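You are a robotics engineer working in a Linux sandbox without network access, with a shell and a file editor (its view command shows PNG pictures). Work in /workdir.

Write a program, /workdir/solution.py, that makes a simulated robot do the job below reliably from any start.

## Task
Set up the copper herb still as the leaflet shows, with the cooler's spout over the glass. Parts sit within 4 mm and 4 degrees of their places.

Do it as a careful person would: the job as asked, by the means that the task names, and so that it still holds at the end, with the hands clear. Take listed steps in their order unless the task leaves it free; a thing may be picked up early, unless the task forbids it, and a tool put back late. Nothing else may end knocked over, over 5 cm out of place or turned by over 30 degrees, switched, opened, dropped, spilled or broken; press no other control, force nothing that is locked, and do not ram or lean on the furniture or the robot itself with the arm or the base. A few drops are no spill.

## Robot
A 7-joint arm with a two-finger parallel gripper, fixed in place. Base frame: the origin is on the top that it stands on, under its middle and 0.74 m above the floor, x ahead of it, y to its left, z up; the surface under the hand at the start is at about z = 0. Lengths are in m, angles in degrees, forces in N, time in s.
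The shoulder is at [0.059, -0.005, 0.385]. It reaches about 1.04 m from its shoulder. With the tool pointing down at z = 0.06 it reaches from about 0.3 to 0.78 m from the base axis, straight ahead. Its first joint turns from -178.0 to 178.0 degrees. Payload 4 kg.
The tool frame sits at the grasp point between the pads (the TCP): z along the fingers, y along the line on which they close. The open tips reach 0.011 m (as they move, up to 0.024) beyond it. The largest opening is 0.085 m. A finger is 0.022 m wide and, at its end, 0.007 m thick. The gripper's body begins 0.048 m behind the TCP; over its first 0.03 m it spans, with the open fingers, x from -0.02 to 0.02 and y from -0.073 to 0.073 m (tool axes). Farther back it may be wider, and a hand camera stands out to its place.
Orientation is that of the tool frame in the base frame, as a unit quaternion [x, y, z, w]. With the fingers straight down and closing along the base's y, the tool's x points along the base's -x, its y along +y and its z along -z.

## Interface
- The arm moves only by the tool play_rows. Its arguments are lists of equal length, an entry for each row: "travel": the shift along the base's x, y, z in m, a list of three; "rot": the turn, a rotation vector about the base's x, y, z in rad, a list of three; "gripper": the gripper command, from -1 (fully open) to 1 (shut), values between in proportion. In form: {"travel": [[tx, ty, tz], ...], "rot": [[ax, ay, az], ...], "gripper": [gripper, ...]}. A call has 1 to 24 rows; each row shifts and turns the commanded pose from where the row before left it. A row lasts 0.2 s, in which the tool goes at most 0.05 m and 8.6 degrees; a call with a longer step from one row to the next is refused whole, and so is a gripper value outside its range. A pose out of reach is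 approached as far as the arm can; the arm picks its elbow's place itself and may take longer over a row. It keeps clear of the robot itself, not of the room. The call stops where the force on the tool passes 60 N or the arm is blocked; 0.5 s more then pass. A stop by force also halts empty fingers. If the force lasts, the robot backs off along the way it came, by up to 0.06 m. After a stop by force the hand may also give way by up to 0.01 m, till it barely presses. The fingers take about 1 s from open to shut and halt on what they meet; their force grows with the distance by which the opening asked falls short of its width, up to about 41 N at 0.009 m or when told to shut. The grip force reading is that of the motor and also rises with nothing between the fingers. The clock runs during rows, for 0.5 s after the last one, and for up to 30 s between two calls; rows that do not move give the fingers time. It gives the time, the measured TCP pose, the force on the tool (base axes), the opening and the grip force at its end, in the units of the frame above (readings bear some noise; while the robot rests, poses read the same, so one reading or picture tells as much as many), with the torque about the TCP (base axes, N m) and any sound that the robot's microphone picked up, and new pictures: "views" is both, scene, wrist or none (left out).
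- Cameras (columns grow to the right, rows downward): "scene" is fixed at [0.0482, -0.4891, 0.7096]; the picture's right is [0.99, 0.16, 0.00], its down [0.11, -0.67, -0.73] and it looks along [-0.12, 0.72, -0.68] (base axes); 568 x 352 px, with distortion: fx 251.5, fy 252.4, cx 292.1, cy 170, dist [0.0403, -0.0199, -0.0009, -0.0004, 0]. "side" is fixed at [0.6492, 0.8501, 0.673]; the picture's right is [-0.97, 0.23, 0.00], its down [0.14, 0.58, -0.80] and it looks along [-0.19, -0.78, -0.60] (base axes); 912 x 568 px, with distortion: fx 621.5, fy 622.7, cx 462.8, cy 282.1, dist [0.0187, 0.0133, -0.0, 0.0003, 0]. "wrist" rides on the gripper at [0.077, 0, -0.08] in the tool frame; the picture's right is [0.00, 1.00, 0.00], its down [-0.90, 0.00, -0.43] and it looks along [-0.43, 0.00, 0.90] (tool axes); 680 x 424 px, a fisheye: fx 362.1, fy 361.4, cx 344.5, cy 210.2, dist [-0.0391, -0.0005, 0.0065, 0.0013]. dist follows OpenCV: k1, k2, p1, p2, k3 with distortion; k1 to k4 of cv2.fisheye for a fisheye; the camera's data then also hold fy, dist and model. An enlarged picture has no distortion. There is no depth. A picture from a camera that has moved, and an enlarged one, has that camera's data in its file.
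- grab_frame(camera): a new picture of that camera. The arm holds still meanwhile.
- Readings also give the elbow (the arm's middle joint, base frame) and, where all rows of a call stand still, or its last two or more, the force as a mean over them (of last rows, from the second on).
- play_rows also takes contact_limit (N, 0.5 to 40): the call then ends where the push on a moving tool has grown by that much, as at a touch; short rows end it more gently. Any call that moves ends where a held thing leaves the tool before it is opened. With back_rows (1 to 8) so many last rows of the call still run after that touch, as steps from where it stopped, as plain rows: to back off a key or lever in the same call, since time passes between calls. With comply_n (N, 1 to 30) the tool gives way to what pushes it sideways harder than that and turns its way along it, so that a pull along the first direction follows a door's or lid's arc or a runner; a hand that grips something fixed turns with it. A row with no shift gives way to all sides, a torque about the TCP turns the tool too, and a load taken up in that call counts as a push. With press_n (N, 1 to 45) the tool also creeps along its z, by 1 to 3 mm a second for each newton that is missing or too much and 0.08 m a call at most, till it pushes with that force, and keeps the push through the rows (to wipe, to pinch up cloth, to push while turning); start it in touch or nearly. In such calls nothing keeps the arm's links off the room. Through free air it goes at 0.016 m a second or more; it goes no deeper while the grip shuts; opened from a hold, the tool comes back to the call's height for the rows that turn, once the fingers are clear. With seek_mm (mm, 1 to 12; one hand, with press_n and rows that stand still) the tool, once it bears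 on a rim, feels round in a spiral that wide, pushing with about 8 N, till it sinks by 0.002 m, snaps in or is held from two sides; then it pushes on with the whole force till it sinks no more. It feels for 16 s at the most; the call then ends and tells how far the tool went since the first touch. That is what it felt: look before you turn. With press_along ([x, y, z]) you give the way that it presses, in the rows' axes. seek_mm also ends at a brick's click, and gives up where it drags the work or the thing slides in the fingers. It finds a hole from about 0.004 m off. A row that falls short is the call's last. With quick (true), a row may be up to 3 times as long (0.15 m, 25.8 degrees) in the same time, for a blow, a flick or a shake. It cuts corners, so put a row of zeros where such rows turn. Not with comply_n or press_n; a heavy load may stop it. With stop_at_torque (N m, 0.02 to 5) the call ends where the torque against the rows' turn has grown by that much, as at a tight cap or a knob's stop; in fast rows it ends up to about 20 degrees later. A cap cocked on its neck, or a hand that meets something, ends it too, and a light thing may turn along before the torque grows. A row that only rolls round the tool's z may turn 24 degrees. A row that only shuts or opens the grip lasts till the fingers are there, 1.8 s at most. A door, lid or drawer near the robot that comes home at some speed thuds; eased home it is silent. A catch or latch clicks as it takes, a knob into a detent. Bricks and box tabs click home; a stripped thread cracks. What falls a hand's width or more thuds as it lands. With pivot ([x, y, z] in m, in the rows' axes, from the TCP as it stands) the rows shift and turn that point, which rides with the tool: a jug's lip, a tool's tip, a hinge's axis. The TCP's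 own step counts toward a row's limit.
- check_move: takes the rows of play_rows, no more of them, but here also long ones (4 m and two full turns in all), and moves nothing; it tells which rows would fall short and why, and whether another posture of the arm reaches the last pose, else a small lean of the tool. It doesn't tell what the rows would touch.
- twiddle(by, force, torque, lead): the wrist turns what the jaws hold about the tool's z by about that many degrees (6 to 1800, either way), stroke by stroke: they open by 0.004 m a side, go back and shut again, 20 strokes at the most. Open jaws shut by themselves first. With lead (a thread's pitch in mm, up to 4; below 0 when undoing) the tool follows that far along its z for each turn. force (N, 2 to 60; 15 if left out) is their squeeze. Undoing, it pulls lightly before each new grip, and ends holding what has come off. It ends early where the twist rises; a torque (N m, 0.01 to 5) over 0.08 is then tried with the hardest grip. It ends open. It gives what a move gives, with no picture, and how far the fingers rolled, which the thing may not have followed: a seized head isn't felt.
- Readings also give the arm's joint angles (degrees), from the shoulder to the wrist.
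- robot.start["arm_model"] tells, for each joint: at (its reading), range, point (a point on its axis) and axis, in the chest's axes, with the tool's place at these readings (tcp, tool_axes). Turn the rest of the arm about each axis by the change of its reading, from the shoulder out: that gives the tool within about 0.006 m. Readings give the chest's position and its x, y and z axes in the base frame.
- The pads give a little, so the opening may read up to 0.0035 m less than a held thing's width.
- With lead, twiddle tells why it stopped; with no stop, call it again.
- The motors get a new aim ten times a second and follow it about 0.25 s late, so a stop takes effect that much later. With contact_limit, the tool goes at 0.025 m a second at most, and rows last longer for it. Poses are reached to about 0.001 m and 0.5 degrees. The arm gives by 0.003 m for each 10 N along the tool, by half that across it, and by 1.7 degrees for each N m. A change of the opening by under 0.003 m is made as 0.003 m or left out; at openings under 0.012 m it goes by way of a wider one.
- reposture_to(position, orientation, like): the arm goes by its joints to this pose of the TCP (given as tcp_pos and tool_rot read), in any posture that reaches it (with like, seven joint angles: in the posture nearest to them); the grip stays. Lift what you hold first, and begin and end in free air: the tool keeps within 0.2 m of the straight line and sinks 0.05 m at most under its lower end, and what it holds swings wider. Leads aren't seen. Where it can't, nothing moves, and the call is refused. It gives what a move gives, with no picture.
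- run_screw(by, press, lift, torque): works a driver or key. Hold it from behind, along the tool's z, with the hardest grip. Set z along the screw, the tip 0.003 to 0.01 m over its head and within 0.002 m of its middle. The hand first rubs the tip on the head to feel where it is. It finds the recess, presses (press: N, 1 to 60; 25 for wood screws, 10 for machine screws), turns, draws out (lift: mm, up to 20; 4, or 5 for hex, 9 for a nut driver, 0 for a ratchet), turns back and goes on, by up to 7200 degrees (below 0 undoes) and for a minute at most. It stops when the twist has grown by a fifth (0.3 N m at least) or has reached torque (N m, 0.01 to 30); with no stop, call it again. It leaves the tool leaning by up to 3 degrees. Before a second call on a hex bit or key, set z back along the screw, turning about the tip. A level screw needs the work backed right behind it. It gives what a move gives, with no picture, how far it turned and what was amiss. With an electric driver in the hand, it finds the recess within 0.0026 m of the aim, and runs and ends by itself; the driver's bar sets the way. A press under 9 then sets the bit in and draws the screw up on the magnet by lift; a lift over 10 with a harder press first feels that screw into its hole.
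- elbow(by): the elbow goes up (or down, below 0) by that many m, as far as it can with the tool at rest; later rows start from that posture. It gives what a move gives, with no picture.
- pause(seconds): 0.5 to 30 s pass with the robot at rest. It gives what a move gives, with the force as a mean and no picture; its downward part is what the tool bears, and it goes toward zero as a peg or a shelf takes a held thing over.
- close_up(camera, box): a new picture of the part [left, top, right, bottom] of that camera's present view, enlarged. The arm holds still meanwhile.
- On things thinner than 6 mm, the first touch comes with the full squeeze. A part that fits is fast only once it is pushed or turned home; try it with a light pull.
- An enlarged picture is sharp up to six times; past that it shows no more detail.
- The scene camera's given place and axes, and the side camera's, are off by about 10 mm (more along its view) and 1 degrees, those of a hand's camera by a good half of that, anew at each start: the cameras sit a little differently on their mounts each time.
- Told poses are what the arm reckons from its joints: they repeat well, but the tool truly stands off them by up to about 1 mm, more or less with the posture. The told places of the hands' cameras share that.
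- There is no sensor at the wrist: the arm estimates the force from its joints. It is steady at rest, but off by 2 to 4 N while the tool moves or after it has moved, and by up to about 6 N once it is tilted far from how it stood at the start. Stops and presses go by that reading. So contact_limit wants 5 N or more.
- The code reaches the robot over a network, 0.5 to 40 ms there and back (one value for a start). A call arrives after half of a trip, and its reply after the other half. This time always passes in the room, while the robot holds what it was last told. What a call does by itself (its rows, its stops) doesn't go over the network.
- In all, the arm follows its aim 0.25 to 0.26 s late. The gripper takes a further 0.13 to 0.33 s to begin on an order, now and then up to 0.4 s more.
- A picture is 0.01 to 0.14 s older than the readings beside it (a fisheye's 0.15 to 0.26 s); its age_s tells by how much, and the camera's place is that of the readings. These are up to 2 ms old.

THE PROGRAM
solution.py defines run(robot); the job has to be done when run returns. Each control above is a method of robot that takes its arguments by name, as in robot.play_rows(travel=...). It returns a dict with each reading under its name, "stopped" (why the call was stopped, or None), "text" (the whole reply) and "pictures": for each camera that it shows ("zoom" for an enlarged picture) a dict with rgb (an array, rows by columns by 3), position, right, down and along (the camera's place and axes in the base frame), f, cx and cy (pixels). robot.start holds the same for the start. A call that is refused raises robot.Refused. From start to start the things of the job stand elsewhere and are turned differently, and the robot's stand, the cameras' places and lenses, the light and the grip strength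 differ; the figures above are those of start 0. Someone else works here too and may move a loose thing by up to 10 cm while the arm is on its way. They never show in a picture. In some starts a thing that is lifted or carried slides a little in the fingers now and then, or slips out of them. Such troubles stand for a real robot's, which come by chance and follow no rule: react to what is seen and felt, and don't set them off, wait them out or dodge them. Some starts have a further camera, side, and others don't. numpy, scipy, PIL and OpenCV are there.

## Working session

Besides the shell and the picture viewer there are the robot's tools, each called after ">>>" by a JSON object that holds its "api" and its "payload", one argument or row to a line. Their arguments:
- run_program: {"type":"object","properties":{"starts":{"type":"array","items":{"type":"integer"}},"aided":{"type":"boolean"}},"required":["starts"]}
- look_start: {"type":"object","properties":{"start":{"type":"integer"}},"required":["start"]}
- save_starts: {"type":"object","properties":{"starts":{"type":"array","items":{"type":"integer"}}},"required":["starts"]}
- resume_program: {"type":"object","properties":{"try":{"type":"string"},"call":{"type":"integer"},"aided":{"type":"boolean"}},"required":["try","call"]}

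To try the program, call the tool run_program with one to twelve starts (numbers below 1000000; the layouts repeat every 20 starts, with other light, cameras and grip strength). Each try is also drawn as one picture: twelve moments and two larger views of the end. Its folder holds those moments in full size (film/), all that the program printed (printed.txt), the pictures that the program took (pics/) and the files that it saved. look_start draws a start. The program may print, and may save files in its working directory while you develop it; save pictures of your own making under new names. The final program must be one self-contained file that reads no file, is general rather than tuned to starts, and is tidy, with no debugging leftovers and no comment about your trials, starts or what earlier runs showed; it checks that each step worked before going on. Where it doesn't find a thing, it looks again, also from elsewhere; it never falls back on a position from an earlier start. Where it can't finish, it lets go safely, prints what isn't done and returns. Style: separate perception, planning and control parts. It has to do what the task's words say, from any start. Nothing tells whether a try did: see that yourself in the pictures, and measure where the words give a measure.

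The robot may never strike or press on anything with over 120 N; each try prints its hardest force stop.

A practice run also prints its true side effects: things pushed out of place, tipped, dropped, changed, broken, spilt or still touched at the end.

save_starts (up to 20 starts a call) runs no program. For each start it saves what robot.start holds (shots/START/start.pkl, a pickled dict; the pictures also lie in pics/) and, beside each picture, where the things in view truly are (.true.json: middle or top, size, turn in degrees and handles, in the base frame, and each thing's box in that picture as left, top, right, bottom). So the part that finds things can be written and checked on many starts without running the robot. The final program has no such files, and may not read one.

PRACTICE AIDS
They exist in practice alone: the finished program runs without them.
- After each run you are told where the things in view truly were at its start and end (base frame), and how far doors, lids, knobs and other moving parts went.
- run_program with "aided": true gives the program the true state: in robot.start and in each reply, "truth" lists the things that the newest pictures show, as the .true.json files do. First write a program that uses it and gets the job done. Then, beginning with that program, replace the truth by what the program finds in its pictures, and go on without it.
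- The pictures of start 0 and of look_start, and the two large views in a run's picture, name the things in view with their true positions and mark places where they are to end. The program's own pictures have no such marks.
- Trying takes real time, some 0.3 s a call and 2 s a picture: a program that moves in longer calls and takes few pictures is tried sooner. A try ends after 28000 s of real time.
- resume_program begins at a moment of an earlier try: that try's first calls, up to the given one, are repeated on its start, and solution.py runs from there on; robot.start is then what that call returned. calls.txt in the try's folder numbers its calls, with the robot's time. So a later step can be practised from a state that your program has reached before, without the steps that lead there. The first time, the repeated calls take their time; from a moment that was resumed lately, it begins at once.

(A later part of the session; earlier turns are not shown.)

```bash
cd /workdir && cat src/60_job.py
```

```text
# ======================================================================================
# Control: finding things
# ======================================================================================

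class Scout:
    """Takes the empty hand about, and keeps the scene up to date by what the camera shows."""

    def __init__(self, arm, planner, scene):
        self.arm, self.planner, self.scene = arm, planner, scene

    def travel(self, goal, posture, suits=lambda posture: True):
        """Takes the empty hand to a pose, in about the given posture."""
        arm, planner, relief = self.arm, self.planner, relief_of(self.scene)
        way = planner.passage(arm.pose, arm.joints, goal, relief)
        if not (way.open and planner.kinematics.similar(way.posture, posture) and suits(way.posture)):
            gate = gate_of(goal)
            way = planner.passage(arm.pose, arm.joints, gate, relief)
            arm.follow((way if way.open else planner.passage(arm.pose, arm.joints, gate_of(arm.pose), relief)).poses)
            if arm.pose[2, 3] > SAFE:
                arm.reposture(gate, planner.passage(goal, posture, gate, relief).posture)
            way = planner.passage(arm.pose, arm.joints, goal, relief)
        if not way.open:
            raise Trouble("the arm finds no way to a place")
        low = len(list(itertools.takewhile(lambda pose: pose[2, 3] < min(goal[2, 3] + 0.07, 0.2), way.poses[::-1])))
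        arm.move(way.poses[:len(way.poses) - low])
        arm.move(way.poses[len(way.poses) - low:], contact_limit=15)

    def circle(self, point, distance, count, apart=None, slant=30 * DEG):
        """Yields each time that the camera has come to see a point from another side."""
        eyes, failures = [], 0
        while len(eyes) < count:
            lookout = self.planner.lookout(point, distance, relief_of(self.scene), self.arm.joints, eyes,
                                           self.scene.screens(apart), slant)
            try:
                if not lookout:
                    raise Trouble("there is no place from which to look")
                eyes.append((lookout[0] @ Camera.NOMINAL)[:3, 3])
                self.travel(*lookout)
            except Trouble:
                count, failures = count + 1, failures + 1
                if failures > 2:
                    raise
            else:
                yield

    def look_around(self, spot, count):
        """Pictures of a spot on the table from several sides."""
        return [self.arm.picture() for _ in self.circle(np.r_[spot[:2], 0.03], 0.33, count)]

    def close_ups(self, part, pose, count):
        """Enlarged pictures of a part's place from several sides."""
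        return [self.arm.close_up(apply(pose, part.skin))
                for _ in self.circle(apply(pose, part.centre), 0.3, count, part)]

    def sweep(self, views, variant):
        """Adds pictures of the whole table to the views; the hand stays over what has been seen to be table."""
        shift, twist = (0, 12, -8)[variant % 3] * DEG, (40, -60, 80)[variant % 3] * DEG
        pending = [polar_pose(0.33, bearing * DEG + shift, 0.36, twist * (-1) ** (k + 1), 0, -15 * DEG)
                   for k, bearing in enumerate(range(-90, 91, 30))]
        pending += [polar_pose(0.58, bearing * DEG + shift, 0.34, 0, 0, -35 * DEG) for bearing in range(-75, 76, 25)]
        while True:
            self.scene.top = np.maximum(table_top(views), self.scene.top)
            inner = cv2.erode(self.scene.top, disc(8))
            ready = [k for k, pose in enumerate(pending) if inner[Grid.cells(pose[:3, 3])]]
            if not ready:
                return
            goal = pending.pop(min(ready, key=lambda k: gap_between(self.arm.pose, pending[k])[0]))
            note('survey')  # DEV
            with contextlib.suppress(Trouble):
                self.travel(goal, self.planner.kinematics.postures([goal], relief_of(self.scene))[0][0])
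            views.append(self.arm.picture())

    def find_base(self, views):
        """Finds the base and, by close looks at it from three sides, how the camera sits on the hand."""
        scene, camera = self.scene, self.arm.camera
        evidence = Evidence(BASE, views, scene.bodies(), 14)
        for pose in evidence.likely_poses(standing(BASE), np.minimum(scene.floors(), 0), 3):
            mounting = camera.pose
            scene.poses[BASE] = calibrate(views, camera, pose)
            scene.map_clutter(views)
            note('base')  # DEV
            close_ups = self.close_ups(BASE, scene.poses[BASE], 3)
            scene.poses[BASE] = calibrate(views + close_ups, camera, scene.poses[BASE])
            seen = fit(close_ups, BASE, scene.poses[BASE], sliding(1, 0.3))
            report('base', BASE, seen)  # DEV
            if seen.sure:
                return
            camera.pose = mounting
            del scene.poses[BASE]

    def locate(self, part, views, floors, hints=None):
        """Looks for a part in the views, and has a close look where they leave doubt."""
        scene = self.scene
        for seen in itertools.islice(candidates(part, views, floors, scene.bodies(), hints), 4):
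            report('cand', part, seen)  # DEV
            note('near ' + part.name)  # DEV
            if not on_its_feet(seen.pose):
                seen = tumbled_fit(self.close_ups(part, seen.pose, 3), part, seen.pose, scene.screens(), 2)
            elif seen.edges < 0.22 or part is BASE:
                close_ups = self.close_ups(part, seen.pose, 3 if part is BASE else 2)
                seen = fit(close_ups, part, seen.pose, sliding(3), scene.screens())
            report('found', part, seen)  # DEV
            if seen.sure:
                scene.place(part, seen.pose)
                return

    def survey(self):
        """Finds the whole kit, and maps what else stands on the table."""
        scene, views = self.scene, [self.arm.first_view]
        for variant in range(3):
            self.sweep(views, variant)
            if BASE in scene.missing:
                self.find_base(views)
            if BASE not in scene.missing:
                for part in scene.missing:
                    self.locate(part, views, scene.floors())
            if not scene.missing:
                scene.clutter = Clutter(scene.bodies())
                scene.map_clutter(views)
                return
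        raise Trouble("not found: " + ", ".join(part.name for part in scene.missing))

    def search(self, part):
        """Finds a part again that is no longer where it was: first round that place, then all over the table."""
        scene, last = self.scene, self.scene.lost[part]
        hints = [last, scene.drawn_seat(part)] if part in SEATS else None
        note('search ' + part.name)  # DEV
        views = self.look_around(last[:3, 3], 4)
        near = np.linalg.norm((Grid.centres() - last[:3, 3])[..., :2], axis=2) < 0.3
        self.locate(part, views, np.where(near, scene.floors(), -1), hints)
        for variant in range(2):
            if part in scene.missing:
                self.sweep(views, variant)
                self.locate(part, views, scene.floors(), hints)
        if part in scene.missing:
            raise Trouble(f"the {part.name} is not to be found")

    def confirm(self, part, tolerance):
        """Checks by a close-up that a part is about where it is thought to be, and notes where exactly."""
        pose, others = self.scene.poses[part], self.scene.screens(part)
        views = [self.arm.close_up(apply(pose, part.skin))]
        seen = fit(views, part, pose, freedom((tolerance, tolerance, 0.4), (0, 0, 3)), others)
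        report(tag(), part, seen)  # DEV
        if not borne_out(views, part, seen, others):
            raise Trouble(f"the {part.name} is not where it should be")
        self.scene.poses[part] = seen.pose
        return seen

    def review(self):
        """Checks the still from three sides; what is plainly not in its place counts as lost."""
        scene = self.scene
        parts = [BASE, *filter(scene.in_place, SEATS)]
        points = np.vstack([apply(scene.poses[part], part.skin) for part in parts])
        middle = apply(scene.poses[BASE], (0.08, 0, 0.45 * points[:, 2].max()))
        note('review')  # DEV
        views = [self.arm.close_up(points) for _ in self.circle(middle, 0.36, 3, BASE, 55 * DEG)]
        for part in misplaced(views, parts, scene):
            print(f"The {part.name} seems to be out of place.")
            scene.lose(part)


# ======================================================================================
# Control: moving a part
# ======================================================================================

class Handler:
    """Moves one part, and watches how it lies in the fingers."""
    # Along and across the part (mm), and the turn that keeps one end of the pipe where it is (degrees).
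    NUDGES = [(0, 0, 0), (0, 0, 0)] + [np.multiply(nudge, sign) for nudge in (
        (0, 1.5, 1.3), (1.5, 0, 0), (0, 1.5, -1.3), (3, 1.7, 0), (0, 3.5, 0), (3, -1.7, 0)) for sign in (1, -1)]

    def __init__(self, scout, part):
        self.scout, self.part = scout, part
        self.arm, self.planner, self.scene = scout.arm, scout.planner, scout.scene
        self.relief = relief_of(self.scene, part)
        self.held, self.gripped, self.lifted = None, None, False

    def take(self, plan):
        """Grips the part; it is looked at from above, between the open fingers and in the grip."""
        arm, scout, part = self.arm, self.scout, self.part
        trial = functools.partial(self.planner.trial, part, plan, relief=self.relief)
        self.scene.poses[part] = plan.here
        arm.jaws(opening_for(part))
        scout.travel(plan.hover, plan.posture, lambda posture: trial(posture) < trial(plan.posture) + 5)
        if trial(arm.joints) >= IMPOSSIBLE:
            raise Trouble(f"the arm has come to the {part.name} in a bad posture")
        note('hover ' + part.name)  # DEV
        pick = scout.confirm(part, 3).pose @ plan.grip
        arm.move(traced([arm.pose, backed(pick, HOVER - 0.015), pick], 0.005, 2 * DEG), contact_limit=10)
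        note('open ' + part.name)  # DEV
        scout.confirm(part, 1.5)
        arm.jaws(0)
        if not self.gripping:
            raise Trouble(f"the fingers missed the {part.name}")
        note('shut ' + part.name)  # DEV
        self.gripped = scout.confirm(part, 1.5)
        self.held = inverse(arm.pose) @ self.gripped.pose
        if plan.way_out.any() and not self.bear(drawn_out(arm.pose, plan.way_out), contact_limit=10):
            raise Trouble(f"the {part.name} is caught")

    @property
    def gripping(self):
        return abs(self.arm.width - self.part.width) < min(5 * MM, self.part.width / 2)

    def bear(self, way, **options):
        """Moves the hand with the part in it; False if the robot stopped on the way."""
        arrived, self.lifted = self.arm.follow(way, **options), True
        self.scene.poses[self.part] = self.arm.pose @ self.held
        if "left the tool" in (self.arm.stopped or "") or not self.gripping:
            self.held = None
            raise Trouble(f"the {self.part.name} slipped out of the fingers")
        return arrived

    def check_hold(self):
        """Sees how the part lies in the fingers now, and returns its pose."""
        arm, part = self.arm, self.part
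        view = arm.close_up(apply(arm.pose @ self.held, part.skin))
        seen = in_hand(view, part, arm.pose @ self.held, self.scene.screens(part), self.gripped)
        report(tag(), part, seen, inverse(arm.pose @ self.held) @ seen.pose)  # DEV
        if seen.sure:
            self.held = inverse(arm.pose) @ seen.pose
        self.bear([])
        return self.scene.poses[part]

    def check_base(self):
        """Makes sure that the base hasn't been moved, as far as the camera sees it."""
        scene = self.scene
        seen = fit([self.arm.picture()], BASE, scene.poses[BASE], sliding(1.5, 0.5), scene.screens(BASE))
        report('under', BASE, seen, inverse(scene.poses[BASE]) @ seen.pose)  # DEV
        if seen.points > 80 and not seen.sure:
            scene.lose(BASE)
            raise Trouble("the base is not where it was")

    def carry(self, goals, goal):
        """Brings the part over one of the goals, the given one if it can, and returns that goal."""
        arm, part = self.arm, self.part
        self.bear(straight(arm.pose, shifted(arm.pose, LIFT * EZ), 0.008))
        for _ in range(3):
            delivery = self.planner.delivery(part, self.held, arm.pose, arm.joints, goals, self.relief, goal)
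            if not delivery:
                break
            goal, way = delivery
            if not self.bear(way.poses):
                break
            note('above ' + part.name)  # DEV
            if alike(part, self.check_hold(), goals.hovering(goal), 4 * MM, 4 * DEG):
                return goal
        raise Trouble(f"the arm can't bring the {part.name} to its place")

    def lower(self, goal, depth):
        """Lowers the part till it touches; True if it has then come down to the goal."""
        arm, part, slack = self.arm, self.part, 3 * MM if depth else 15 * MM

        def tool_at(height):
            return shifted(goal, height * EZ) @ inverse(self.held)

        def height_over(pose):
            return apply(pose, part.centre)[2] - apply(goal, part.centre)[2]

        self.bear(straight(arm.pose, tool_at(depth + 12 * MM), 0.004))
        self.bear(straight(arm.pose, tool_at(-slack - 3 * MM), 0.0015), contact_limit=6)
        note('touch ' + part.name)  # DEV
        log('touch', part.name, (arm.pose[:3, 3] - tool_at(0)[:3, 3]) / MM, arm.force, bool(arm.stopped))  # DEV
        if abs(height_over(arm.pose @ self.held)) < slack or abs(height_over(self.check_hold())) < slack:
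            return True
        if height_over(arm.pose @ self.held) < 0:
            raise Trouble(f"there is nothing under the {part.name} to bear it")
        return False

    def release(self):
        arm, self.held = self.arm, None
        arm.jaws(max(arm.width, self.part.width + 16 * MM))
        arm.follow(straight(arm.pose, backed(arm.pose, 0.08), 0.005), contact_limit=15)

    def put(self, goals, goal=None):
        """Sets the held part down at one of the goals; where it catches on a rim, it tries a little aside."""
        for attempt, (x, y, yaw) in enumerate(self.NUDGES):
            goal = self.carry(goals, goal)
            if attempt < 2 and BASE in self.scene.poses:
                self.check_base()
            if self.lower(goal @ upright(x * MM, y * MM, 0, yaw * DEG * (self.part is PIPE)), goals.depth):
                self.scene.poses[self.part] = goal
                return self.release()
        raise Trouble(f"the {self.part.name} doesn't go down into its place")

    def refuges(self, origin):
        """Yields places to set the part down: upright on the table, where it came from, or on its side."""
        spots = functools.partial(table_goals, self.part, near=self.arm.pose[:3, 3], scene=self.scene, relief=self.relief)
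        if self.part is not PIPE:
            yield spots(np.eye(3))
        yield seat_goals(self.part, origin)
        for sign in (1, -1):
            yield spots(tilted(self.part, sign * self.part.tilts[0]))

    def let_go(self, origin):
        """Frees the hand after a setback; what it still holds is set down first."""
        arm, self.relief = self.arm, relief_of(self.scene, self.part)
        for goals in self.refuges(origin):
            if self.held is None:
                break
            with contextlib.suppress(Trouble):
                return self.put(goals)
        arm.settle(2)
        if arm.asked == 0 and arm.width > 3 * MM and self.lifted:
            arm.follow(straight(arm.pose, shifted(arm.pose, -arm.pose[2, 3] * EZ), 0.003), contact_limit=6)
        self.release()
        arm.settle(3)


# ======================================================================================
# Control: the job
# ======================================================================================

class Job:
    """Sets the parts in their seats in the leaflet's order, and makes good what goes wrong on the way."""
    STEPS, SETBACKS = 50, 12

    def __init__(self, robot):
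        self.arm, self.scene = Arm(robot), Scene()
        self.planner = Planner(self.arm.kinematics)
        self.scout = Scout(self.arm, self.planner, self.scene)
        self.review_due, self.hemmed_in = False, None

    @property
    def undone(self):
        return [part for part in SEATS if not self.scene.in_place(part)]

    def plan(self, part, to_seat):
        """A safe plan for a part, or None; where room seems scarce, the camera first looks round it."""
        scene = self.scene
        plan = self.planner.next_move(part, scene, self.arm.joints, to_seat)
        if not plan or plan.cost > 15:
            note('tight ' + part.name)  # DEV
            log('tight', part.name, plan and round(plan.cost, 1))  # DEV
            scene.map_clutter(self.scout.look_around(scene.poses[part][:3, 3], 3))
            plan = self.planner.next_move(part, scene, self.arm.joints, to_seat)
        plan and log('plan', part.name, 'cost %.1f depth %.0f lean %.0f>%.0f tool %.0f>%.0f' % (plan.cost, plan.goals.depth / MM, lean_of(plan.here) / DEG, lean_of(plan.goal) / DEG, 180 - lean_of(plan.here @ plan.grip) / DEG, 180 - lean_of(plan.goal @ plan.grip) / DEG), plan.way_out / MM if plan.way_out.any() else '')  # DEV
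        return plan if plan and plan.cost < RECKLESS else None

    def move(self, part, plan):
        """Carries out a plan, and checks that the part has got there."""
        scene = self.scene
        handler = Handler(self.scout, part)
        setattr(self, 'handler', handler)  # DEV
        try:
            handler.take(plan)
            handler.put(plan.goals, plan.goal)
        except Trouble:
            handler.let_go(plan.here)
            self.planner.mishaps += [plan.pick, plan.goal @ plan.grip][:1 + handler.lifted]
            self.review_due |= handler.lifted
            scene.lose(part)
            raise
        try:
            note('done ' + part.name)  # DEV
            seated = scene.in_place(part)
            self.scout.confirm(part, 1.5 if seated else 3)
            if seated and not scene.in_place(part):
                raise Trouble(f"the {part.name} sits off its place")
        except Trouble:
            scene.lose(part)
            raise
        self.review_due |= not self.undone

    def advance(self):
        """Moves the part whose turn it is, or first another one that keeps the hand from it."""
        scene, due = self.scene, self.undone[0]
        part = self.hemmed_in or (scene.on_top_of(due) or [due])[0]
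        plan = self.plan(part, to_seat=part is due)
        obstacle = self.planner.obstacle(part, scene) if not plan or plan.cost > 2 * RISKY else None
        self.hemmed_in = part if obstacle else None
        if obstacle:
            print(f"The {obstacle.name} has to make room for the {part.name}.")
            part, plan = obstacle, self.plan(obstacle, to_seat=False)
        if not plan:
            raise Trouble(f"the arm finds no safe way to move the {part.name}")
        self.move(part, plan)

    def step(self):
        """Does the next thing that is needed."""
        if self.scene.missing:
            self.scout.search(self.scene.missing[0])
        elif self.review_due:
            self.scout.review()
            self.review_due = False
        else:
            self.advance()

    def run(self):
        self.scout.survey()
        for _ in range(self.STEPS):
            if not (self.undone or self.review_due) or self.planner.setbacks > self.SETBACKS:
                return
            try:
                self.step()
            except Trouble as trouble:
                print(f"Setback: {trouble}.")
                self.planner.setbacks += 1


def run(robot):
    job = Job(robot)
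    try:
        job.run()
    except Trouble as trouble:
        print(f"Giving up: {trouble}.")
    if job.undone:
        print("Not in place:", ", ".join(part.name for part in job.undone))
    else:
        print("The still is set up.")
```

```bash
cd /workdir && cat src/40_planning.py
```

```text
# ======================================================================================
# Planning: postures, free room, routes and grips
# ======================================================================================

RISKY, RECKLESS, IMPOSSIBLE = 30.0, 150.0, 1e3  # costs
SAFE, CEILING = 0.33, 0.42  # heights of the TCP: above all clutter, and the highest of any way
HOVER, LIFT = 0.09, 0.025   # from how far the hand comes to a grip, and how far it then rises straight up


def polar_of(pose):
    """A tool pose as (radius, bearing, height, twist against the bearing, lean about x, lean about y)."""
    x, y, z = pose[:3, 3] - SHOULDER
    qx, qy, qz, qw = Rotation.from_matrix(pose[:3, :3] @ DOWN).as_quat()
    bearing, azimuth = np.arctan2(y, x), 2 * np.arctan2(qz, qw)
    lean = rotvec_of(turn(-azimuth * EZ) @ pose[:3, :3] @ DOWN)
    return np.array([np.hypot(x, y), bearing, z, wrap(azimuth - bearing), lean[0], lean[1]])


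def polar_pose(radius, bearing, height, twist, lean_x=0.0, lean_y=0.0):
    return pose_of(SHOULDER + radius * heading(bearing) + height * EZ,
                   turn((bearing + twist) * EZ) @ turn((lean_x, lean_y, 0)) @ DOWN)


def between(start, goal, count):
    """So many poses on the straight way to a goal, without the first."""
    shift, spin = goal[:3, 3] - start[:3, 3], rotvec_of(goal[:3, :3] @ start[:3, :3].T)
    return [pose_of(start[:3, 3] + share * shift, turn(share * spin) @ start[:3, :3])
            for share in np.arange(1, count + 1) / count]


def straight(start, goal, stride=0.03, swing=6 * DEG):
    return between(start, goal, max(1, int(np.ceil(np.max(np.divide(gap_between(start, goal), (stride, swing)))))))


def backed(pose, distance):
    return shifted(pose, -distance * pose[:3, 2])


class Kinematics:
    """The arm's joints, from its model; all methods work on stacks of postures and poses."""

    def __init__(self, start):
        model = start["arm_model"]
        chest = pose_of(start["chest position"], np.transpose(start["chest axes"]))
        self.home = np.radians(model["at"])
        self.low, self.high = np.radians(model["range"]).T
        self.points, self.axes = apply(chest, model["point"]), unit(np.array(model["axis"]) @ chest[:3, :3].T)
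        self.tool = chest @ pose_of(model["tcp"], Rotation.from_matrix(np.transpose(model["tool_axes"])).as_matrix())
        self.twists = np.zeros((7, 4, 4))
        self.twists[:, :3, :3] = np.cross(np.eye(3), self.axes[:, None])
        self.twists[:, :3, 3] = np.cross(self.points, self.axes)

    def forward(self, joints):
        """The tool's poses, and the points and axes of the joints."""
        angle = (joints - self.home)[..., None, None]
        frames = np.eye(4) + np.sin(angle) * self.twists + (1 - np.cos(angle)) * (self.twists @ self.twists)
        for k in range(1, 7):
            frames[:, k] = frames[:, k - 1] @ frames[:, k]
        points = (frames[..., :3, :3] @ self.points[..., None])[..., 0] + frames[..., :3, 3]
        return frames[:, -1] @ self.tool, points, (frames[..., :3, :3] @ self.axes[..., None])[..., 0]

    def approach(self, joints, goals, rounds, free=np.ones(7)):
        """Least joint motion toward the goals, as the robot makes it; also the distance that is left."""
        for _ in range(rounds):
            tools, points, axes = self.forward(joints)
            spin = Rotation.from_matrix(goals[:, :3, :3] @ tools[:, :3, :3].swapaxes(1, 2)).as_rotvec()
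            error = np.hstack([goals[:, :3, 3] - tools[:, :3, 3], 0.3 * spin])
            rates = np.concatenate([np.cross(axes, tools[:, None, :3, 3] - points), 0.3 * axes], -1) * free[:, None]
            step = (rates @ np.linalg.solve(rates.swapaxes(1, 2) @ rates + 1e-4 * np.eye(6), error[..., None]))[..., 0]
            step /= np.maximum(1, np.abs(step).max(axis=1, keepdims=True) / 0.4)
            joints = np.clip(joints + step, self.low, self.high)
            miss = np.linalg.norm(error, axis=1)
            if miss.max() < 1 * MM:
                break
        return joints, miss

    def postures(self, goals, relief, swing=0.0):
        """Elbow-up postures for the goals, and their strain."""
        polar = np.array([polar_of(goal) for goal in goals])
        seeds = np.tile([0, 0.6, swing, 1.5, 0, 1.0, 0], (len(goals), 1))
        seeds[:, 0], seeds[:, 6] = polar[:, 1], polar[:, 3]
        joints, miss = self.approach(seeds, np.array(goals), 16, free=np.arange(7) != 2)
        return joints, self.strain(joints, miss, relief)

    def strain(self, joints, miss, relief):
        """How near the postures come to a joint's stop, the stretched arm, the straight wrist or other things."""
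        room = np.minimum(joints - self.low, self.high - joints)
        room[:, 3] = np.minimum(room[:, 3] + 2 * DEG, joints[:, 3] - 12 * DEG)
        room = np.column_stack([room, np.maximum(np.abs(joints[:, 5]) - 5 * DEG, 2 * DEG)])
        cost, least = 3 * np.sum(np.maximum(1 - room / (25 * DEG), 0) ** 2, axis=1), room.min(axis=1)
        elbows, wrists = self.forward(joints)[1][:, [3, 5]].swapaxes(0, 1)
        cost += 5 * (joints[:, 5] < 0) + RISKY * (least < 5 * DEG) + relief.brushing(np.linspace(elbows, wrists, 9))
        return cost + IMPOSSIBLE * ((miss > 2 * MM) | (least < 1.5 * DEG))

    def rehearse_all(self, joints, ways, relief):
        """The postures at the ends of equally long ways, and the worst strain on each."""
        worst = np.zeros(len(joints))
        for poses in np.swapaxes(ways, 0, 1):
            joints, miss = self.approach(joints, poses, 5)
            worst = np.maximum(worst, self.strain(joints, miss, relief))
        return joints, worst

    def rehearse(self, joints, way, relief):
        ends, worst = self.rehearse_all(joints[None], [way], relief)
        return ends[0], worst[0]

    def paced(self, start, joints, poses):
        """The poses, with more between them where a joint would have to turn fast."""
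        rows = [start]
        for pose in poses:
            before, joints = joints, self.approach(joints[None], pose[None], 5)[0][0]
            count = max(len(straight(rows[-1], pose, 0.048, 8.4 * DEG)), np.abs(joints - before).max() / (9 * DEG))
            rows += between(rows[-1], pose, int(np.ceil(count)))
        return rows[1:]

    def similar(self, first, second):
        """Whether two postures have about the same elbow and wrist."""
        elbows = self.forward(np.array([first, second]))[1][:, 3]
        return np.linalg.norm(elbows[0] - elbows[1]) < 0.08 and np.abs(first - second)[4:].max() < 25 * DEG


class Relief:
    """How high things stand over each spot of the table."""
    PENALTIES = {-8: 40.0, -4: 30.0, 0: 30.0, 1: 12.0, 2: 4.0, 4: 1.5, 7: 0.5}  # by the number of cells between
    LINK_PENALTIES = {5: RISKY, 10: RISKY, 15: 4.0}                             # by the cells from a link's axis

    def __init__(self, bodies, clutter):
        self.solid = Grid.heights(bodies) + np.float32(1 * MM)
        heights = np.maximum(self.solid, clutter)
        self.layers = {cells: (cv2.dilate if cells > 0 else cv2.erode)(heights, disc(abs(cells)))
                       for cells in (*self.PENALTIES, *self.LINK_PENALTIES)}

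    @staticmethod
    def footprint(poses, points):
        points = placed(poses, points)
        return Grid.cells(points), points[..., 2]

    def crowding(self, poses, points):
        """For each pose, how near points that ride with it come to other things."""
        cells, z = self.footprint(poses, points)
        cost = IMPOSSIBLE * (z < self.solid[cells]).any(axis=1)
        for margin, penalty in self.PENALTIES.items():
            cost = cost + penalty * np.log1p((z < self.layers[margin][cells]).sum(axis=1) / 5) / 2
        return cost

    def brushing(self, axis):
        """For each posture, how near a link comes to other things; the first index runs along the link."""
        cells, z = Grid.cells(axis), axis[..., 2]
        cost = 3.0 * (self.layers[10][cells] >= WALL).any(axis=0)
        for margin, penalty in self.LINK_PENALTIES.items():
            cost += penalty * (z - margin * Grid.CELL < np.minimum(self.layers[margin][cells], TALLEST)).any(axis=0)
        return cost

    def lacking(self, poses, points, margin):
        """By how much each pose has to rise to pass over everything with a margin of so many cells."""
        cells, z = self.footprint(poses, points)
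        return np.maximum(self.layers[margin][cells] + 0.8 * margin * Grid.CELL - z, 0).max(axis=1)


def relief_of(scene, apart=None):
    """The heights of all things but one; a part that is missing might be anywhere."""
    return Relief(scene.bodies(apart), np.maximum(scene.clutter_heights, np.float32(0.14 if scene.missing else 0)))


@functools.lru_cache(maxsize=None)
def hand_points(opening):
    return np.vstack([solid.surface(12 * MM if solid.bound < 0.1 else 25 * MM) for solid in hand_solids(opening)])


def sweep_line(start, twist, goal, count=None):
    """Level poses on an arc round the robot; twist is the reading of the last joint at the start."""
    first, last = polar_of(start), polar_of(goal)
    first[3] = twist + wrap(first[3] - twist)
    first[2] = last[2] = min(first[2], last[2])
    change = last - first
    length = np.hypot(change[0], change[1] * max(first[0], last[0]))
    swing = np.hypot(change[1] + change[3], np.linalg.norm(change[4:]))
    count = count or int(max(length / 0.015, swing / (6 * DEG))) + 2
    return np.array([polar_pose(*(first + share * change)) for share in np.linspace(0, 1, count)])


def bent(line, first, second):
    """A line pushed aside by so much after one and two thirds of its length."""
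    aside = np.interp(np.linspace(0, 3, len(line)), range(4), (0, first, second, 0))
    poses = line.copy()
    poses[:, :3, 3] += np.outer(aside, np.cross(EZ, unit(line[-1, :3, 3] - line[0, :3, 3])))
    return poses


def raised(line, start, goal, lift):
    """The corners of a way from start to goal along a line that is raised by at least the lifts."""
    lift = np.minimum(ndimage.maximum_filter1d(lift, 3), np.maximum(CEILING - line[:, 2, 3], 0))
    lift[[0, -1]] = np.maximum(lift[[0, -1]], np.array([start[2, 3], goal[2, 3]]) - line[0, 2, 3])
    steps = np.abs(np.subtract.outer(np.arange(len(line)), np.arange(len(line))))
    poses = line.copy()
    poses[:, 2, 3] += np.max(lift - 0.03 * steps, axis=1)
    return [start, *poses, goal]


def traced(corners, stride, swing):
    """Poses along the corners, without the first, at most a stride and a swing apart."""
    poses = [corners[0]]
    for corner, following in zip(corners[1:], [*corners[2:], None]):
        if following is not None and np.all(np.less(gap_between(poses[-1], following), (stride, swing))):
            continue
        poses += straight(poses[-1], corner, stride, swing)
    return poses[1:]


def opening_for(part):
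    return min(part.width + 24 * MM, WIDEST)


def spun(pose):
    """A pose at all turns about its z axis."""
    return np.array([pose @ upright(0, 0, 0, yaw) for yaw in np.arange(0, 360, 15) * DEG])


def grip_at(part, hold, pitch, side, roll, depth, aside=0.0):
    """The tool's pose in the part's frame, pitched about the closing line.

    The hold lies a depth behind the finger tips, and aside from the middle of the pads.
    """
    on_leg = abs(hold[0]) > 0.06
    rotation = turn((on_leg + 1 - side) * np.pi / 2 * EZ) @ DOWN @ turn(pitch * EY)
    rotation = turn(roll * unit(np.subtract(PIPE_PATH[6], PIPE_PATH[5]))) @ rotation
    return pose_of(hold - rotation @ (aside, 0, tip_reach(part.width) - depth), rotation)


def usual_grips(part):
    """Yields (tool pose, cost) of deep grips from above."""
    sides, tip = (1, -1) if part in (STAND, PIPE) else (1,), tip_reach(part.width)
    for pitch, side in itertools.product(np.radians([0, -12, 12, -24, 24, -34, 34, -44, 44, -54, 54, 64]), sides):
        for roll in np.radians([-42, -25, 25, 42]) if part is PIPE else (0,):
            tool = grip_at(part, part.holds[0], pitch - side * (part is PIPE) * PIPE_SLOPE * DEG, side, roll, 14 * MM)
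            lowest = apply(tool, [(-11 * MM, 0, tip), (11 * MM, 0, tip)])[:, 2].min()
            yield shifted(tool, max(part.floor - lowest, 0) * EZ), (pitch / 0.5) ** 2 + 2 * roll ** 2


def other_grips(part):
    """Yields (tool pose, cost) of grips from all sides, shallow ones too, for a part that lies awkwardly."""
    sides = (1, -1) if part in (STAND, PIPE) else (1,)
    pinches = ((14, 0, 0), (9, 0, 1), (4.5, 0, 3), (3.5, 7.5, 4), (3.5, -7.5, 4))
    for hold, side, (depth, aside, cost) in itertools.product(part.holds, sides, pinches):
        if part is PIPE and abs(hold[0]) < 0.06:
            rolls = (-94, 94) if aside else (-105, -94, -80, -60, -40, 0, 40, 60, 80, 94, 105)
            angles = [(pitch - side * PIPE_SLOPE, roll, abs(pitch) / 15)
                      for pitch in range(-54, 55, 18) for roll in rolls]
        else:
            angles = [(pitch, 0, 4 * (part is PIPE)) for pitch in range(-165, 166, 15)]
        for pitch, roll, extra in angles:
            yield grip_at(part, hold, pitch * DEG, side, roll * DEG, depth * MM, aside * MM), cost + extra


def hand_fits(part, tool):
    """Whether the hand can get to a grip, shut and open again with only its pads touching the part."""
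    points = apply(inverse(tool), part.skin)
    stages = [(0, part.width + 5 * MM)] + [(back, part.width + 16 * MM) for back in (0, 0.012, 0.03)]
    return not any(solid.inside(points + back * EZ).any() for back, opening in stages for solid in hand_solids(opening))


def unseen(part, tool):
    """The share of the cooler's spout, or of the pipe, that the camera can't see in a grip."""
    points, camera = along(SPOUT_PATH if part is COOLER else PIPE_PATH), tool @ Camera.NOMINAL
    _, down, ahead = apply(inverse(camera), points).T
    screens = [(part.solids, np.eye(4)), (hand_solids(part.width)[:-4], tool)]
    fronts = points + 8 * MM * unit(camera[:3, 3] - points)
    return np.mean(hidden(fronts, camera[:3, 3], screens) | (np.abs(down) > 0.6 * ahead))


@functools.lru_cache(maxsize=None)
def grips_on(part, usual):
    """The tool's poses in the part's frame, and their costs."""
    grips = list(usual_grips(part) if usual else other_grips(part))
    if part is COOLER:
        grips = [(spin @ tool, cost) for tool, cost in grips for spin in spun(np.eye(4))]
    tools, costs = zip(*(grip for grip in grips if usual or hand_fits(part, grip[0])))
    blind = np.array([0.0 if part.round else unseen(part, tool) for tool in tools])
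    costs = costs + 8 * blind + 60 * (part is PIPE) * np.maximum(blind - 0.7, 0)
    return np.array(tools), costs - costs.min()


@dataclass
class Goals:
    """Poses in which a part may be set down, their costs, and how deep it sits there."""
    poses: np.ndarray
    costs: np.ndarray
    depth: float

    def hovering(self, pose):
        return shifted(pose, (self.depth + 15 * MM) * EZ)


def seat_goals(part, seat, handicap=0.0):
< truncated lines 297-337 >
..., corners[1:])])
        if embedded(points + path[:, None], others).sum(axis=1).max() <= touching + 3:
            return shift
    return np.zeros(3) if lean_of(here) < 10 * DEG else None


def drawn_out(pose, shift):
    """The poses on the way that first rises and then goes sideways by a shift."""
    return traced([pose, shifted(pose, shift * EZ), shifted(pose, shift)], 0.004, 1)


def gate_of(pose):
    """A pose high up and near the robot, with room to change the arm's posture."""
    radius, bearing, _, twist, *lean = polar_of(pose)
    return polar_pose(np.clip(radius, 0.38, 0.5), bearing, CEILING, twist, *np.multiply(lean, 0.5))


@dataclass
class Way:
    """The tool's poses, one to a row, with the posture at the end and the worst strain."""
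    poses: list
    posture: np.ndarray
    strain: float

    @property
    def open(self):
        return self.strain < IMPOSSIBLE

    @property
    def easy(self):
        return self.strain < RISKY


@dataclass
class Plan:
    """How a part is moved: its pose as it is gripped, the grip, the posture over it, its way out and its goal."""
    here: np.ndarray
    grip: np.ndarray
    posture: np.ndarray
    way_out: np.ndarray
    goals: Goals
    goal: np.ndarray
    cost: float

    @property
    def pick(self):
        return self.here @ self.grip

    @property
    def hover(self):
        return backed(self.pick, HOVER)


class Planner:
    def __init__(self, kinematics):
        self.kinematics, self.random = kinematics, np.random.default_rng(0)
        self.mishaps, self.detours, self.setbacks = [], collections.Counter(), 0

    def shunned(self, tools):
        """The cost of tool poses for being like those with which something has gone wrong."""
        cost = np.zeros(tools.shape[:-2])
        for mishap in self.mishaps:
            near = np.linalg.norm(tools[..., :3, 3] - mishap[:3, 3], axis=-1) < 0.05
            cost += 5 * near * np.exp(-2 * np.sum((tools - mishap)[..., :3, :3] ** 2, axis=(-1, -2)))
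        return cost

    def passage(self, start, joints, goal, relief):
        """A way for the empty hand, as high as the arm allows."""
        line, ways = sweep_line(start, joints[6], goal), []
        lift = relief.lacking(line, hand_points(WIDEST), 7)
        for level in (SAFE, 0.25, 0.15):
            poses = traced(raised(line, start, goal, np.maximum(lift, level - line[:, 2, 3])), 0.045, 8 * DEG)
            ways.append(Way(poses, *self.kinematics.rehearse(joints, poses, relief)))
            if ways[-1].easy:
                break
        return min(ways, key=lambda way: way.strain)

    def carry(self, part, held, start, joints, goals, goal, relief):
        """A low, slow way for a held part to over its goal, round other things rather than over them."""
        points = np.vstack([hand_points(part.width), apply(held, part.skin[::3])])
        above, place = goals.hovering(goal) @ inverse(held), goal @ inverse(held)
        line, routes, ways = sweep_line(start, joints[6], above), [], []
        for detour in itertools.product((0, -0.06, 0.06, -0.13, 0.13), repeat=2):
            poses = bent(line, *detour)
            lift = relief.lacking(poses, points, 4)
            corners = np.array(raised(poses, start, above, lift))
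            steps = np.linalg.norm(np.diff(corners[:, :3, 3], axis=0), axis=1)
            if np.max(lift + line[:, 2, 3]) < CEILING + 0.01:
                routes.append((steps @ (0.04 + corners[1:, 2, 3] - line[0, 2, 3]), corners))
        for _, corners in sorted(routes, key=lambda entry: entry[0])[:5]:
            whole = traced(corners, 0.045, 8 * DEG) + straight(above, place) + straight(place, backed(place, 0.08))
            ways.append(Way(traced(corners, 0.018, 6 * DEG), *self.kinematics.rehearse(joints, whole, relief)))
            if ways[-1].easy:
                break
        return min(ways, key=lambda way: way.strain, default=Way([], joints, IMPOSSIBLE))

    @staticmethod
    def room_for(part, tools, relief):
        """The cost of what stands near the hand as it comes to each tool pose, grips and leaves."""
        stages = [(0, part.width)] + [(back, opening_for(part)) for back in (0, HOVER / 2, HOVER)]
        return np.max([relief.crowding(tools @ pose_of(-back * EZ), hand_points(opening))
                       for back, opening in stages], axis=0)

    def rate(self, part, tools, relief, swing=0.0, shift=np.zeros(3)):
        """Cost and posture of reaching each tool pose from where it hovers, and of going on by a shift."""
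        cost, joints = np.full(tools.shape[:-2], IMPOSSIBLE), np.zeros((*tools.shape[:-2], 7))
        able = tools[..., 2, 2] < 0.3
        if able.any():
            joints[able], cost[able] = self.kinematics.postures(tools[able] @ pose_of(-HOVER * EZ), relief, swing)
            cost[able] += self.kinematics.strain(*self.kinematics.approach(joints[able], tools[able], 6), relief)
        able = cost < IMPOSSIBLE
        if able.any():
            onward = [relief.crowding(pose_of(share * shift) @ tools[able], hand_points(part.width))
                      for share in (0.5, 1) if shift.any()]
            cost[able] += np.max([self.room_for(part, tools[able], relief), *onward], axis=0)
        return cost + self.shunned(tools), joints

    def trial(self, part, plan, posture, relief):
        """The worst strain of carrying out a plan from a posture over the part."""
        lifted = shifted(plan.pick, plan.way_out + LIFT * EZ)
        joints, strain = self.kinematics.rehearse(posture, traced([plan.hover, plan.pick, lifted], 0.03, 1), relief)
        return max(strain, self.carry(part, inverse(plan.grip), lifted, joints, plan.goals, plan.goal, relief).strain)

    def pairings(self, part, here, shift, goals, usual, relief, joints_now, swing):
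        """Yields likely plans with the elbow swung out by an angle, the best first."""
        grips, grip_cost = grips_on(part, usual)
        heres = spun(here) if part.round else here[None]
        pick_cost, joints = self.rate(part, heres @ grips[:, None], relief, swing, shift)
        pick_cost += grip_cost[:, None] + 0.05 * np.abs(joints[..., 6] - joints_now[6])
        likely = np.argsort(pick_cost.min(axis=1))[:4000 // len(goals.poses)]
        likely = likely[pick_cost[likely].min(axis=1) < IMPOSSIBLE]
        grips, pick_cost, joints = grips[likely], pick_cost[likely], joints[likely]
        place_cost, ends = self.rate(part, goals.poses @ grips[:, None], relief, swing)
        total = pick_cost[:, :, None] + (place_cost + goals.costs)[:, None]
        total += 0.2 * np.abs(joints[:, :, None, 6] - ends[:, None, :, 6])
        order = np.argsort(total, axis=None)[:np.sum(total < IMPOSSIBLE)]
        if not len(order):
            return
        grip, first, last = np.unravel_index(np.r_[order[:150], order[150::len(order) // 150 + 1]], total.shape)
        lines = [sweep_line(shifted(heres[i] @ grips[k], shift + LIFT * EZ), joints[k, i, 6],
                            goals.hovering(goals.poses[j]) @ grips[k], 20) for k, i, j in zip(grip, first, last)]
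        cost = total[grip, first, last] + self.kinematics.rehearse_all(joints[grip, first], lines, relief)[1]
        tried = np.zeros(len(cost))
        while (cost + tried).min() < IMPOSSIBLE:
            n = (cost + tried).argmin()
            k, i, j = grip[n], first[n], last[n]
            yield Plan(heres[i], grips[k], joints[k, i], shift, goals, goals.poses[j], cost[n])
            tried += (grip == k) * (1.0 * (first == i) + 1.0 * (last == j))
            tried[n] = IMPOSSIBLE

    def transfer(self, part, here, shift, goals, usual, relief, joints_now):
        """The best plan to move a part from here, by way of a shift, to one of the goals; or None."""
        plans = []
        for swing in (0.0, -0.6, 0.6, -1.2, 1.2):
            for plan in itertools.islice(self.pairings(part, here, shift, goals, usual, relief, joints_now, swing), 8):
                way_up = self.passage(plan.hover, plan.posture, gate_of(plan.hover), relief)
                strain = max(way_up.strain, self.trial(part, plan, plan.posture, relief))
                plan.cost += strain
                plans.append(plan)
                if strain < RISKY:
                    break
            if any(plan.cost < goals.costs.min() + (15 if usual else 20) for plan in plans):
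                break
        return min((plan for plan in plans if plan.cost < IMPOSSIBLE), key=lambda plan: plan.cost, default=None)

    def stopovers(self, part, rotation, onward, scene, relief):
        """Spots to lay a part down on, each at the cost of getting it from there to the onward goals."""
        goals = table_goals(part, rotation, scene.poses[part][:3, 3], scene, relief, 15 * (1 + self.detours[part]))
        grips, cost = grips_on(part, False)
        clear = placed(goals.poses[0] @ grips, hand_points(part.width))[..., 2].min(axis=1) > 1 * MM
        grips = grips[clear]
        cost = cost[clear] + np.min([np.min(self.rate(part, end.poses @ grips[:, None], relief)[0] + end.costs, axis=1)
                                     for end in onward], axis=0, initial=IMPOSSIBLE)
        best = np.argsort(cost)[:50]
        goals.costs += np.min(self.rate(part, goals.poses @ grips[best, None], relief)[0] + cost[best, None], axis=0,
                              initial=IMPOSSIBLE)
        return goals

    def next_move(self, part, scene, joints_now, to_seat):
        """A plan that takes a part to its seat if it can, or else to where it is easier to take; or None."""
        here, relief, plans = scene.poses[part], relief_of(scene, part), []
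        shift = way_out(part, here, scene.screens(part), relief)
        if shift is None:
            return None

        def worth_trying(cost):
            return cost + 10 < min((plan.cost for plan in plans), default=IMPOSSIBLE)

        def consider(goals):
            for usual, handicap in ((True, 0), (False, 6)):
                if worth_trying(goals.costs.min() + handicap):
                    plan = self.transfer(part, here, shift, goals, usual, relief, joints_now)
                    if plan:
                        plan.cost += handicap
                        plans.append(plan)

        onward = sorted(upright_goals(part, scene, relief, to_seat), key=lambda goals: goals.costs.min())
        for goals in onward:
            consider(goals)
        for rotation, cost in ((tilted(part, part.tilts[0]), 30), (tilted(part, -part.tilts[0]), 30), (here[:3, :3], 60)):
            if has_fallen(here) and worth_trying(cost):
                consider(self.stopovers(part, rotation, onward, scene, relief))
        best = min(plans, key=lambda plan: plan.cost, default=None)
        self.detours[part] += bool(best) and has_fallen(best.goal)
        return best

    def access(self, part, here, bodies, clutter):
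        """The least cost of gripping a part among the bodies and taking it out, and that grip's tool poses."""
        relief, (grips, cost) = Relief(bodies, clutter), grips_on(part, False)
        shift = way_out(part, here, [(body.solids, pose) for body, pose in bodies], relief)
        if shift is None:
            return IMPOSSIBLE, None
        tools = (spun(here) if part.round else here[None]) @ grips[:, None]
        costs = self.rate(part, tools, relief, shift=shift)[0] + cost[:, None]
        best = tools.reshape(-1, 4, 4)[costs.argmin()]
        return min(costs.min(), IMPOSSIBLE), np.array([best, shifted(best, shift)])

    def obstacle(self, part, scene):
        """The part to take away first where other parts keep the hand from this one, or None."""
        here, bodies = scene.poses[part], scene.bodies(part)
        cleared, tools = self.access(part, here, [body for body in bodies if body[0] not in SEATS], scene.clutter_heights)
        DEBUG and log('access', part.name, self.access(part, here, bodies, scene.clutter_heights)[0], cleared)  # DEV
        if self.access(part, here, bodies, scene.clutter_heights)[0] < cleared + 15:
            return None

        def hindrance(other):
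            relief = Relief([(other, scene.poses[other])], 0)
            return self.room_for(part, tools, relief).sum() + relief.crowding(here[None], part.skin)[0]

        worst = max((other for other in SEATS if other is not part), key=hindrance)
        return (scene.on_top_of(worst) or [worst])[0]

    def delivery(self, part, held, start, joints, goals, relief, planned=None):
        """(goal, way) for a part as it lies in the hand now, or None; the planned goal is tried first."""
        places = goals.poses @ inverse(held)
        lines = [sweep_line(start, joints[6], goals.hovering(place), 20) for place in places]
        ends, cost = self.kinematics.rehearse_all(np.tile(joints, (len(lines), 1)), lines, relief)
        room = self.room_for(part, pose_of(3 * MM * EZ) @ places, relief)
        cost = np.minimum(cost, 2 * RISKY) + room + goals.costs + 0.3 * np.abs(ends - joints).sum(axis=1)
        if planned is not None:
            cost -= 5 * np.isclose(goals.poses, planned).all(axis=(1, 2))
        options = []
        for k in [k for k in np.argsort(cost) if cost[k] < IMPOSSIBLE / 2][:10]:
            options.append((goals.poses[k], self.carry(part, held, start, joints, goals, goals.poses[k], relief)))
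            if options[-1][1].easy:
                break
        return min((option for option in options if option[1].open), key=lambda option: option[1].strain, default=None)

    def lookout(self, point, distance, relief, joints_now, seen_from=(), screens=(), slant=30 * DEG):
        """A pose and posture from which the camera has a clear view of a point, unlike the views so far."""
        tools, ranges = [], []
        for azimuth, pitch, factor in itertools.product(
                np.arange(0, 360, 20) * DEG, np.radians([-20, 0, 20, 40, 55, 70]), (1, 1.25, 1.6)):
            rotation = turn(azimuth * EZ) @ DOWN @ turn(pitch * EY)
            ahead = apply(Camera.NOMINAL, factor * distance * unit(np.array([0, -0.1, 1])))
            tools.append(pose_of(point - rotation @ ahead, rotation))
            ranges.append(factor)
        tools = np.array(tools)
        joints, cost = self.kinematics.postures(tools, relief)
        eyes = (tools @ Camera.NOMINAL)[:, :3, 3]
        sights = unit(eyes - point)
        cost += IMPOSSIBLE * (relief.lacking(tools, hand_points(WIDEST), 7) > 0) + 4 * np.array(ranges)
        cost += 0.3 * np.abs(joints[:, 6] - joints_now[6]) + 4 * (np.arccos(sights[:, 2]) - slant) ** 2
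        for earlier in seen_from:
            cost += 6 * np.maximum(1 - np.linalg.norm(sights - unit(earlier - point), axis=1) / 0.9, 0)
        for k in np.flatnonzero(cost < IMPOSSIBLE):
            cost[k] += 10 * hidden(point + 0.015 * np.array([EX, -EX, EY, -EY, EZ]), eyes[k], screens).mean()
        best = np.argmin(cost + self.random.uniform(0, min(self.setbacks, 4), len(cost)))
        return (tools[best], joints[best]) if cost[best] < IMPOSSIBLE else None
```

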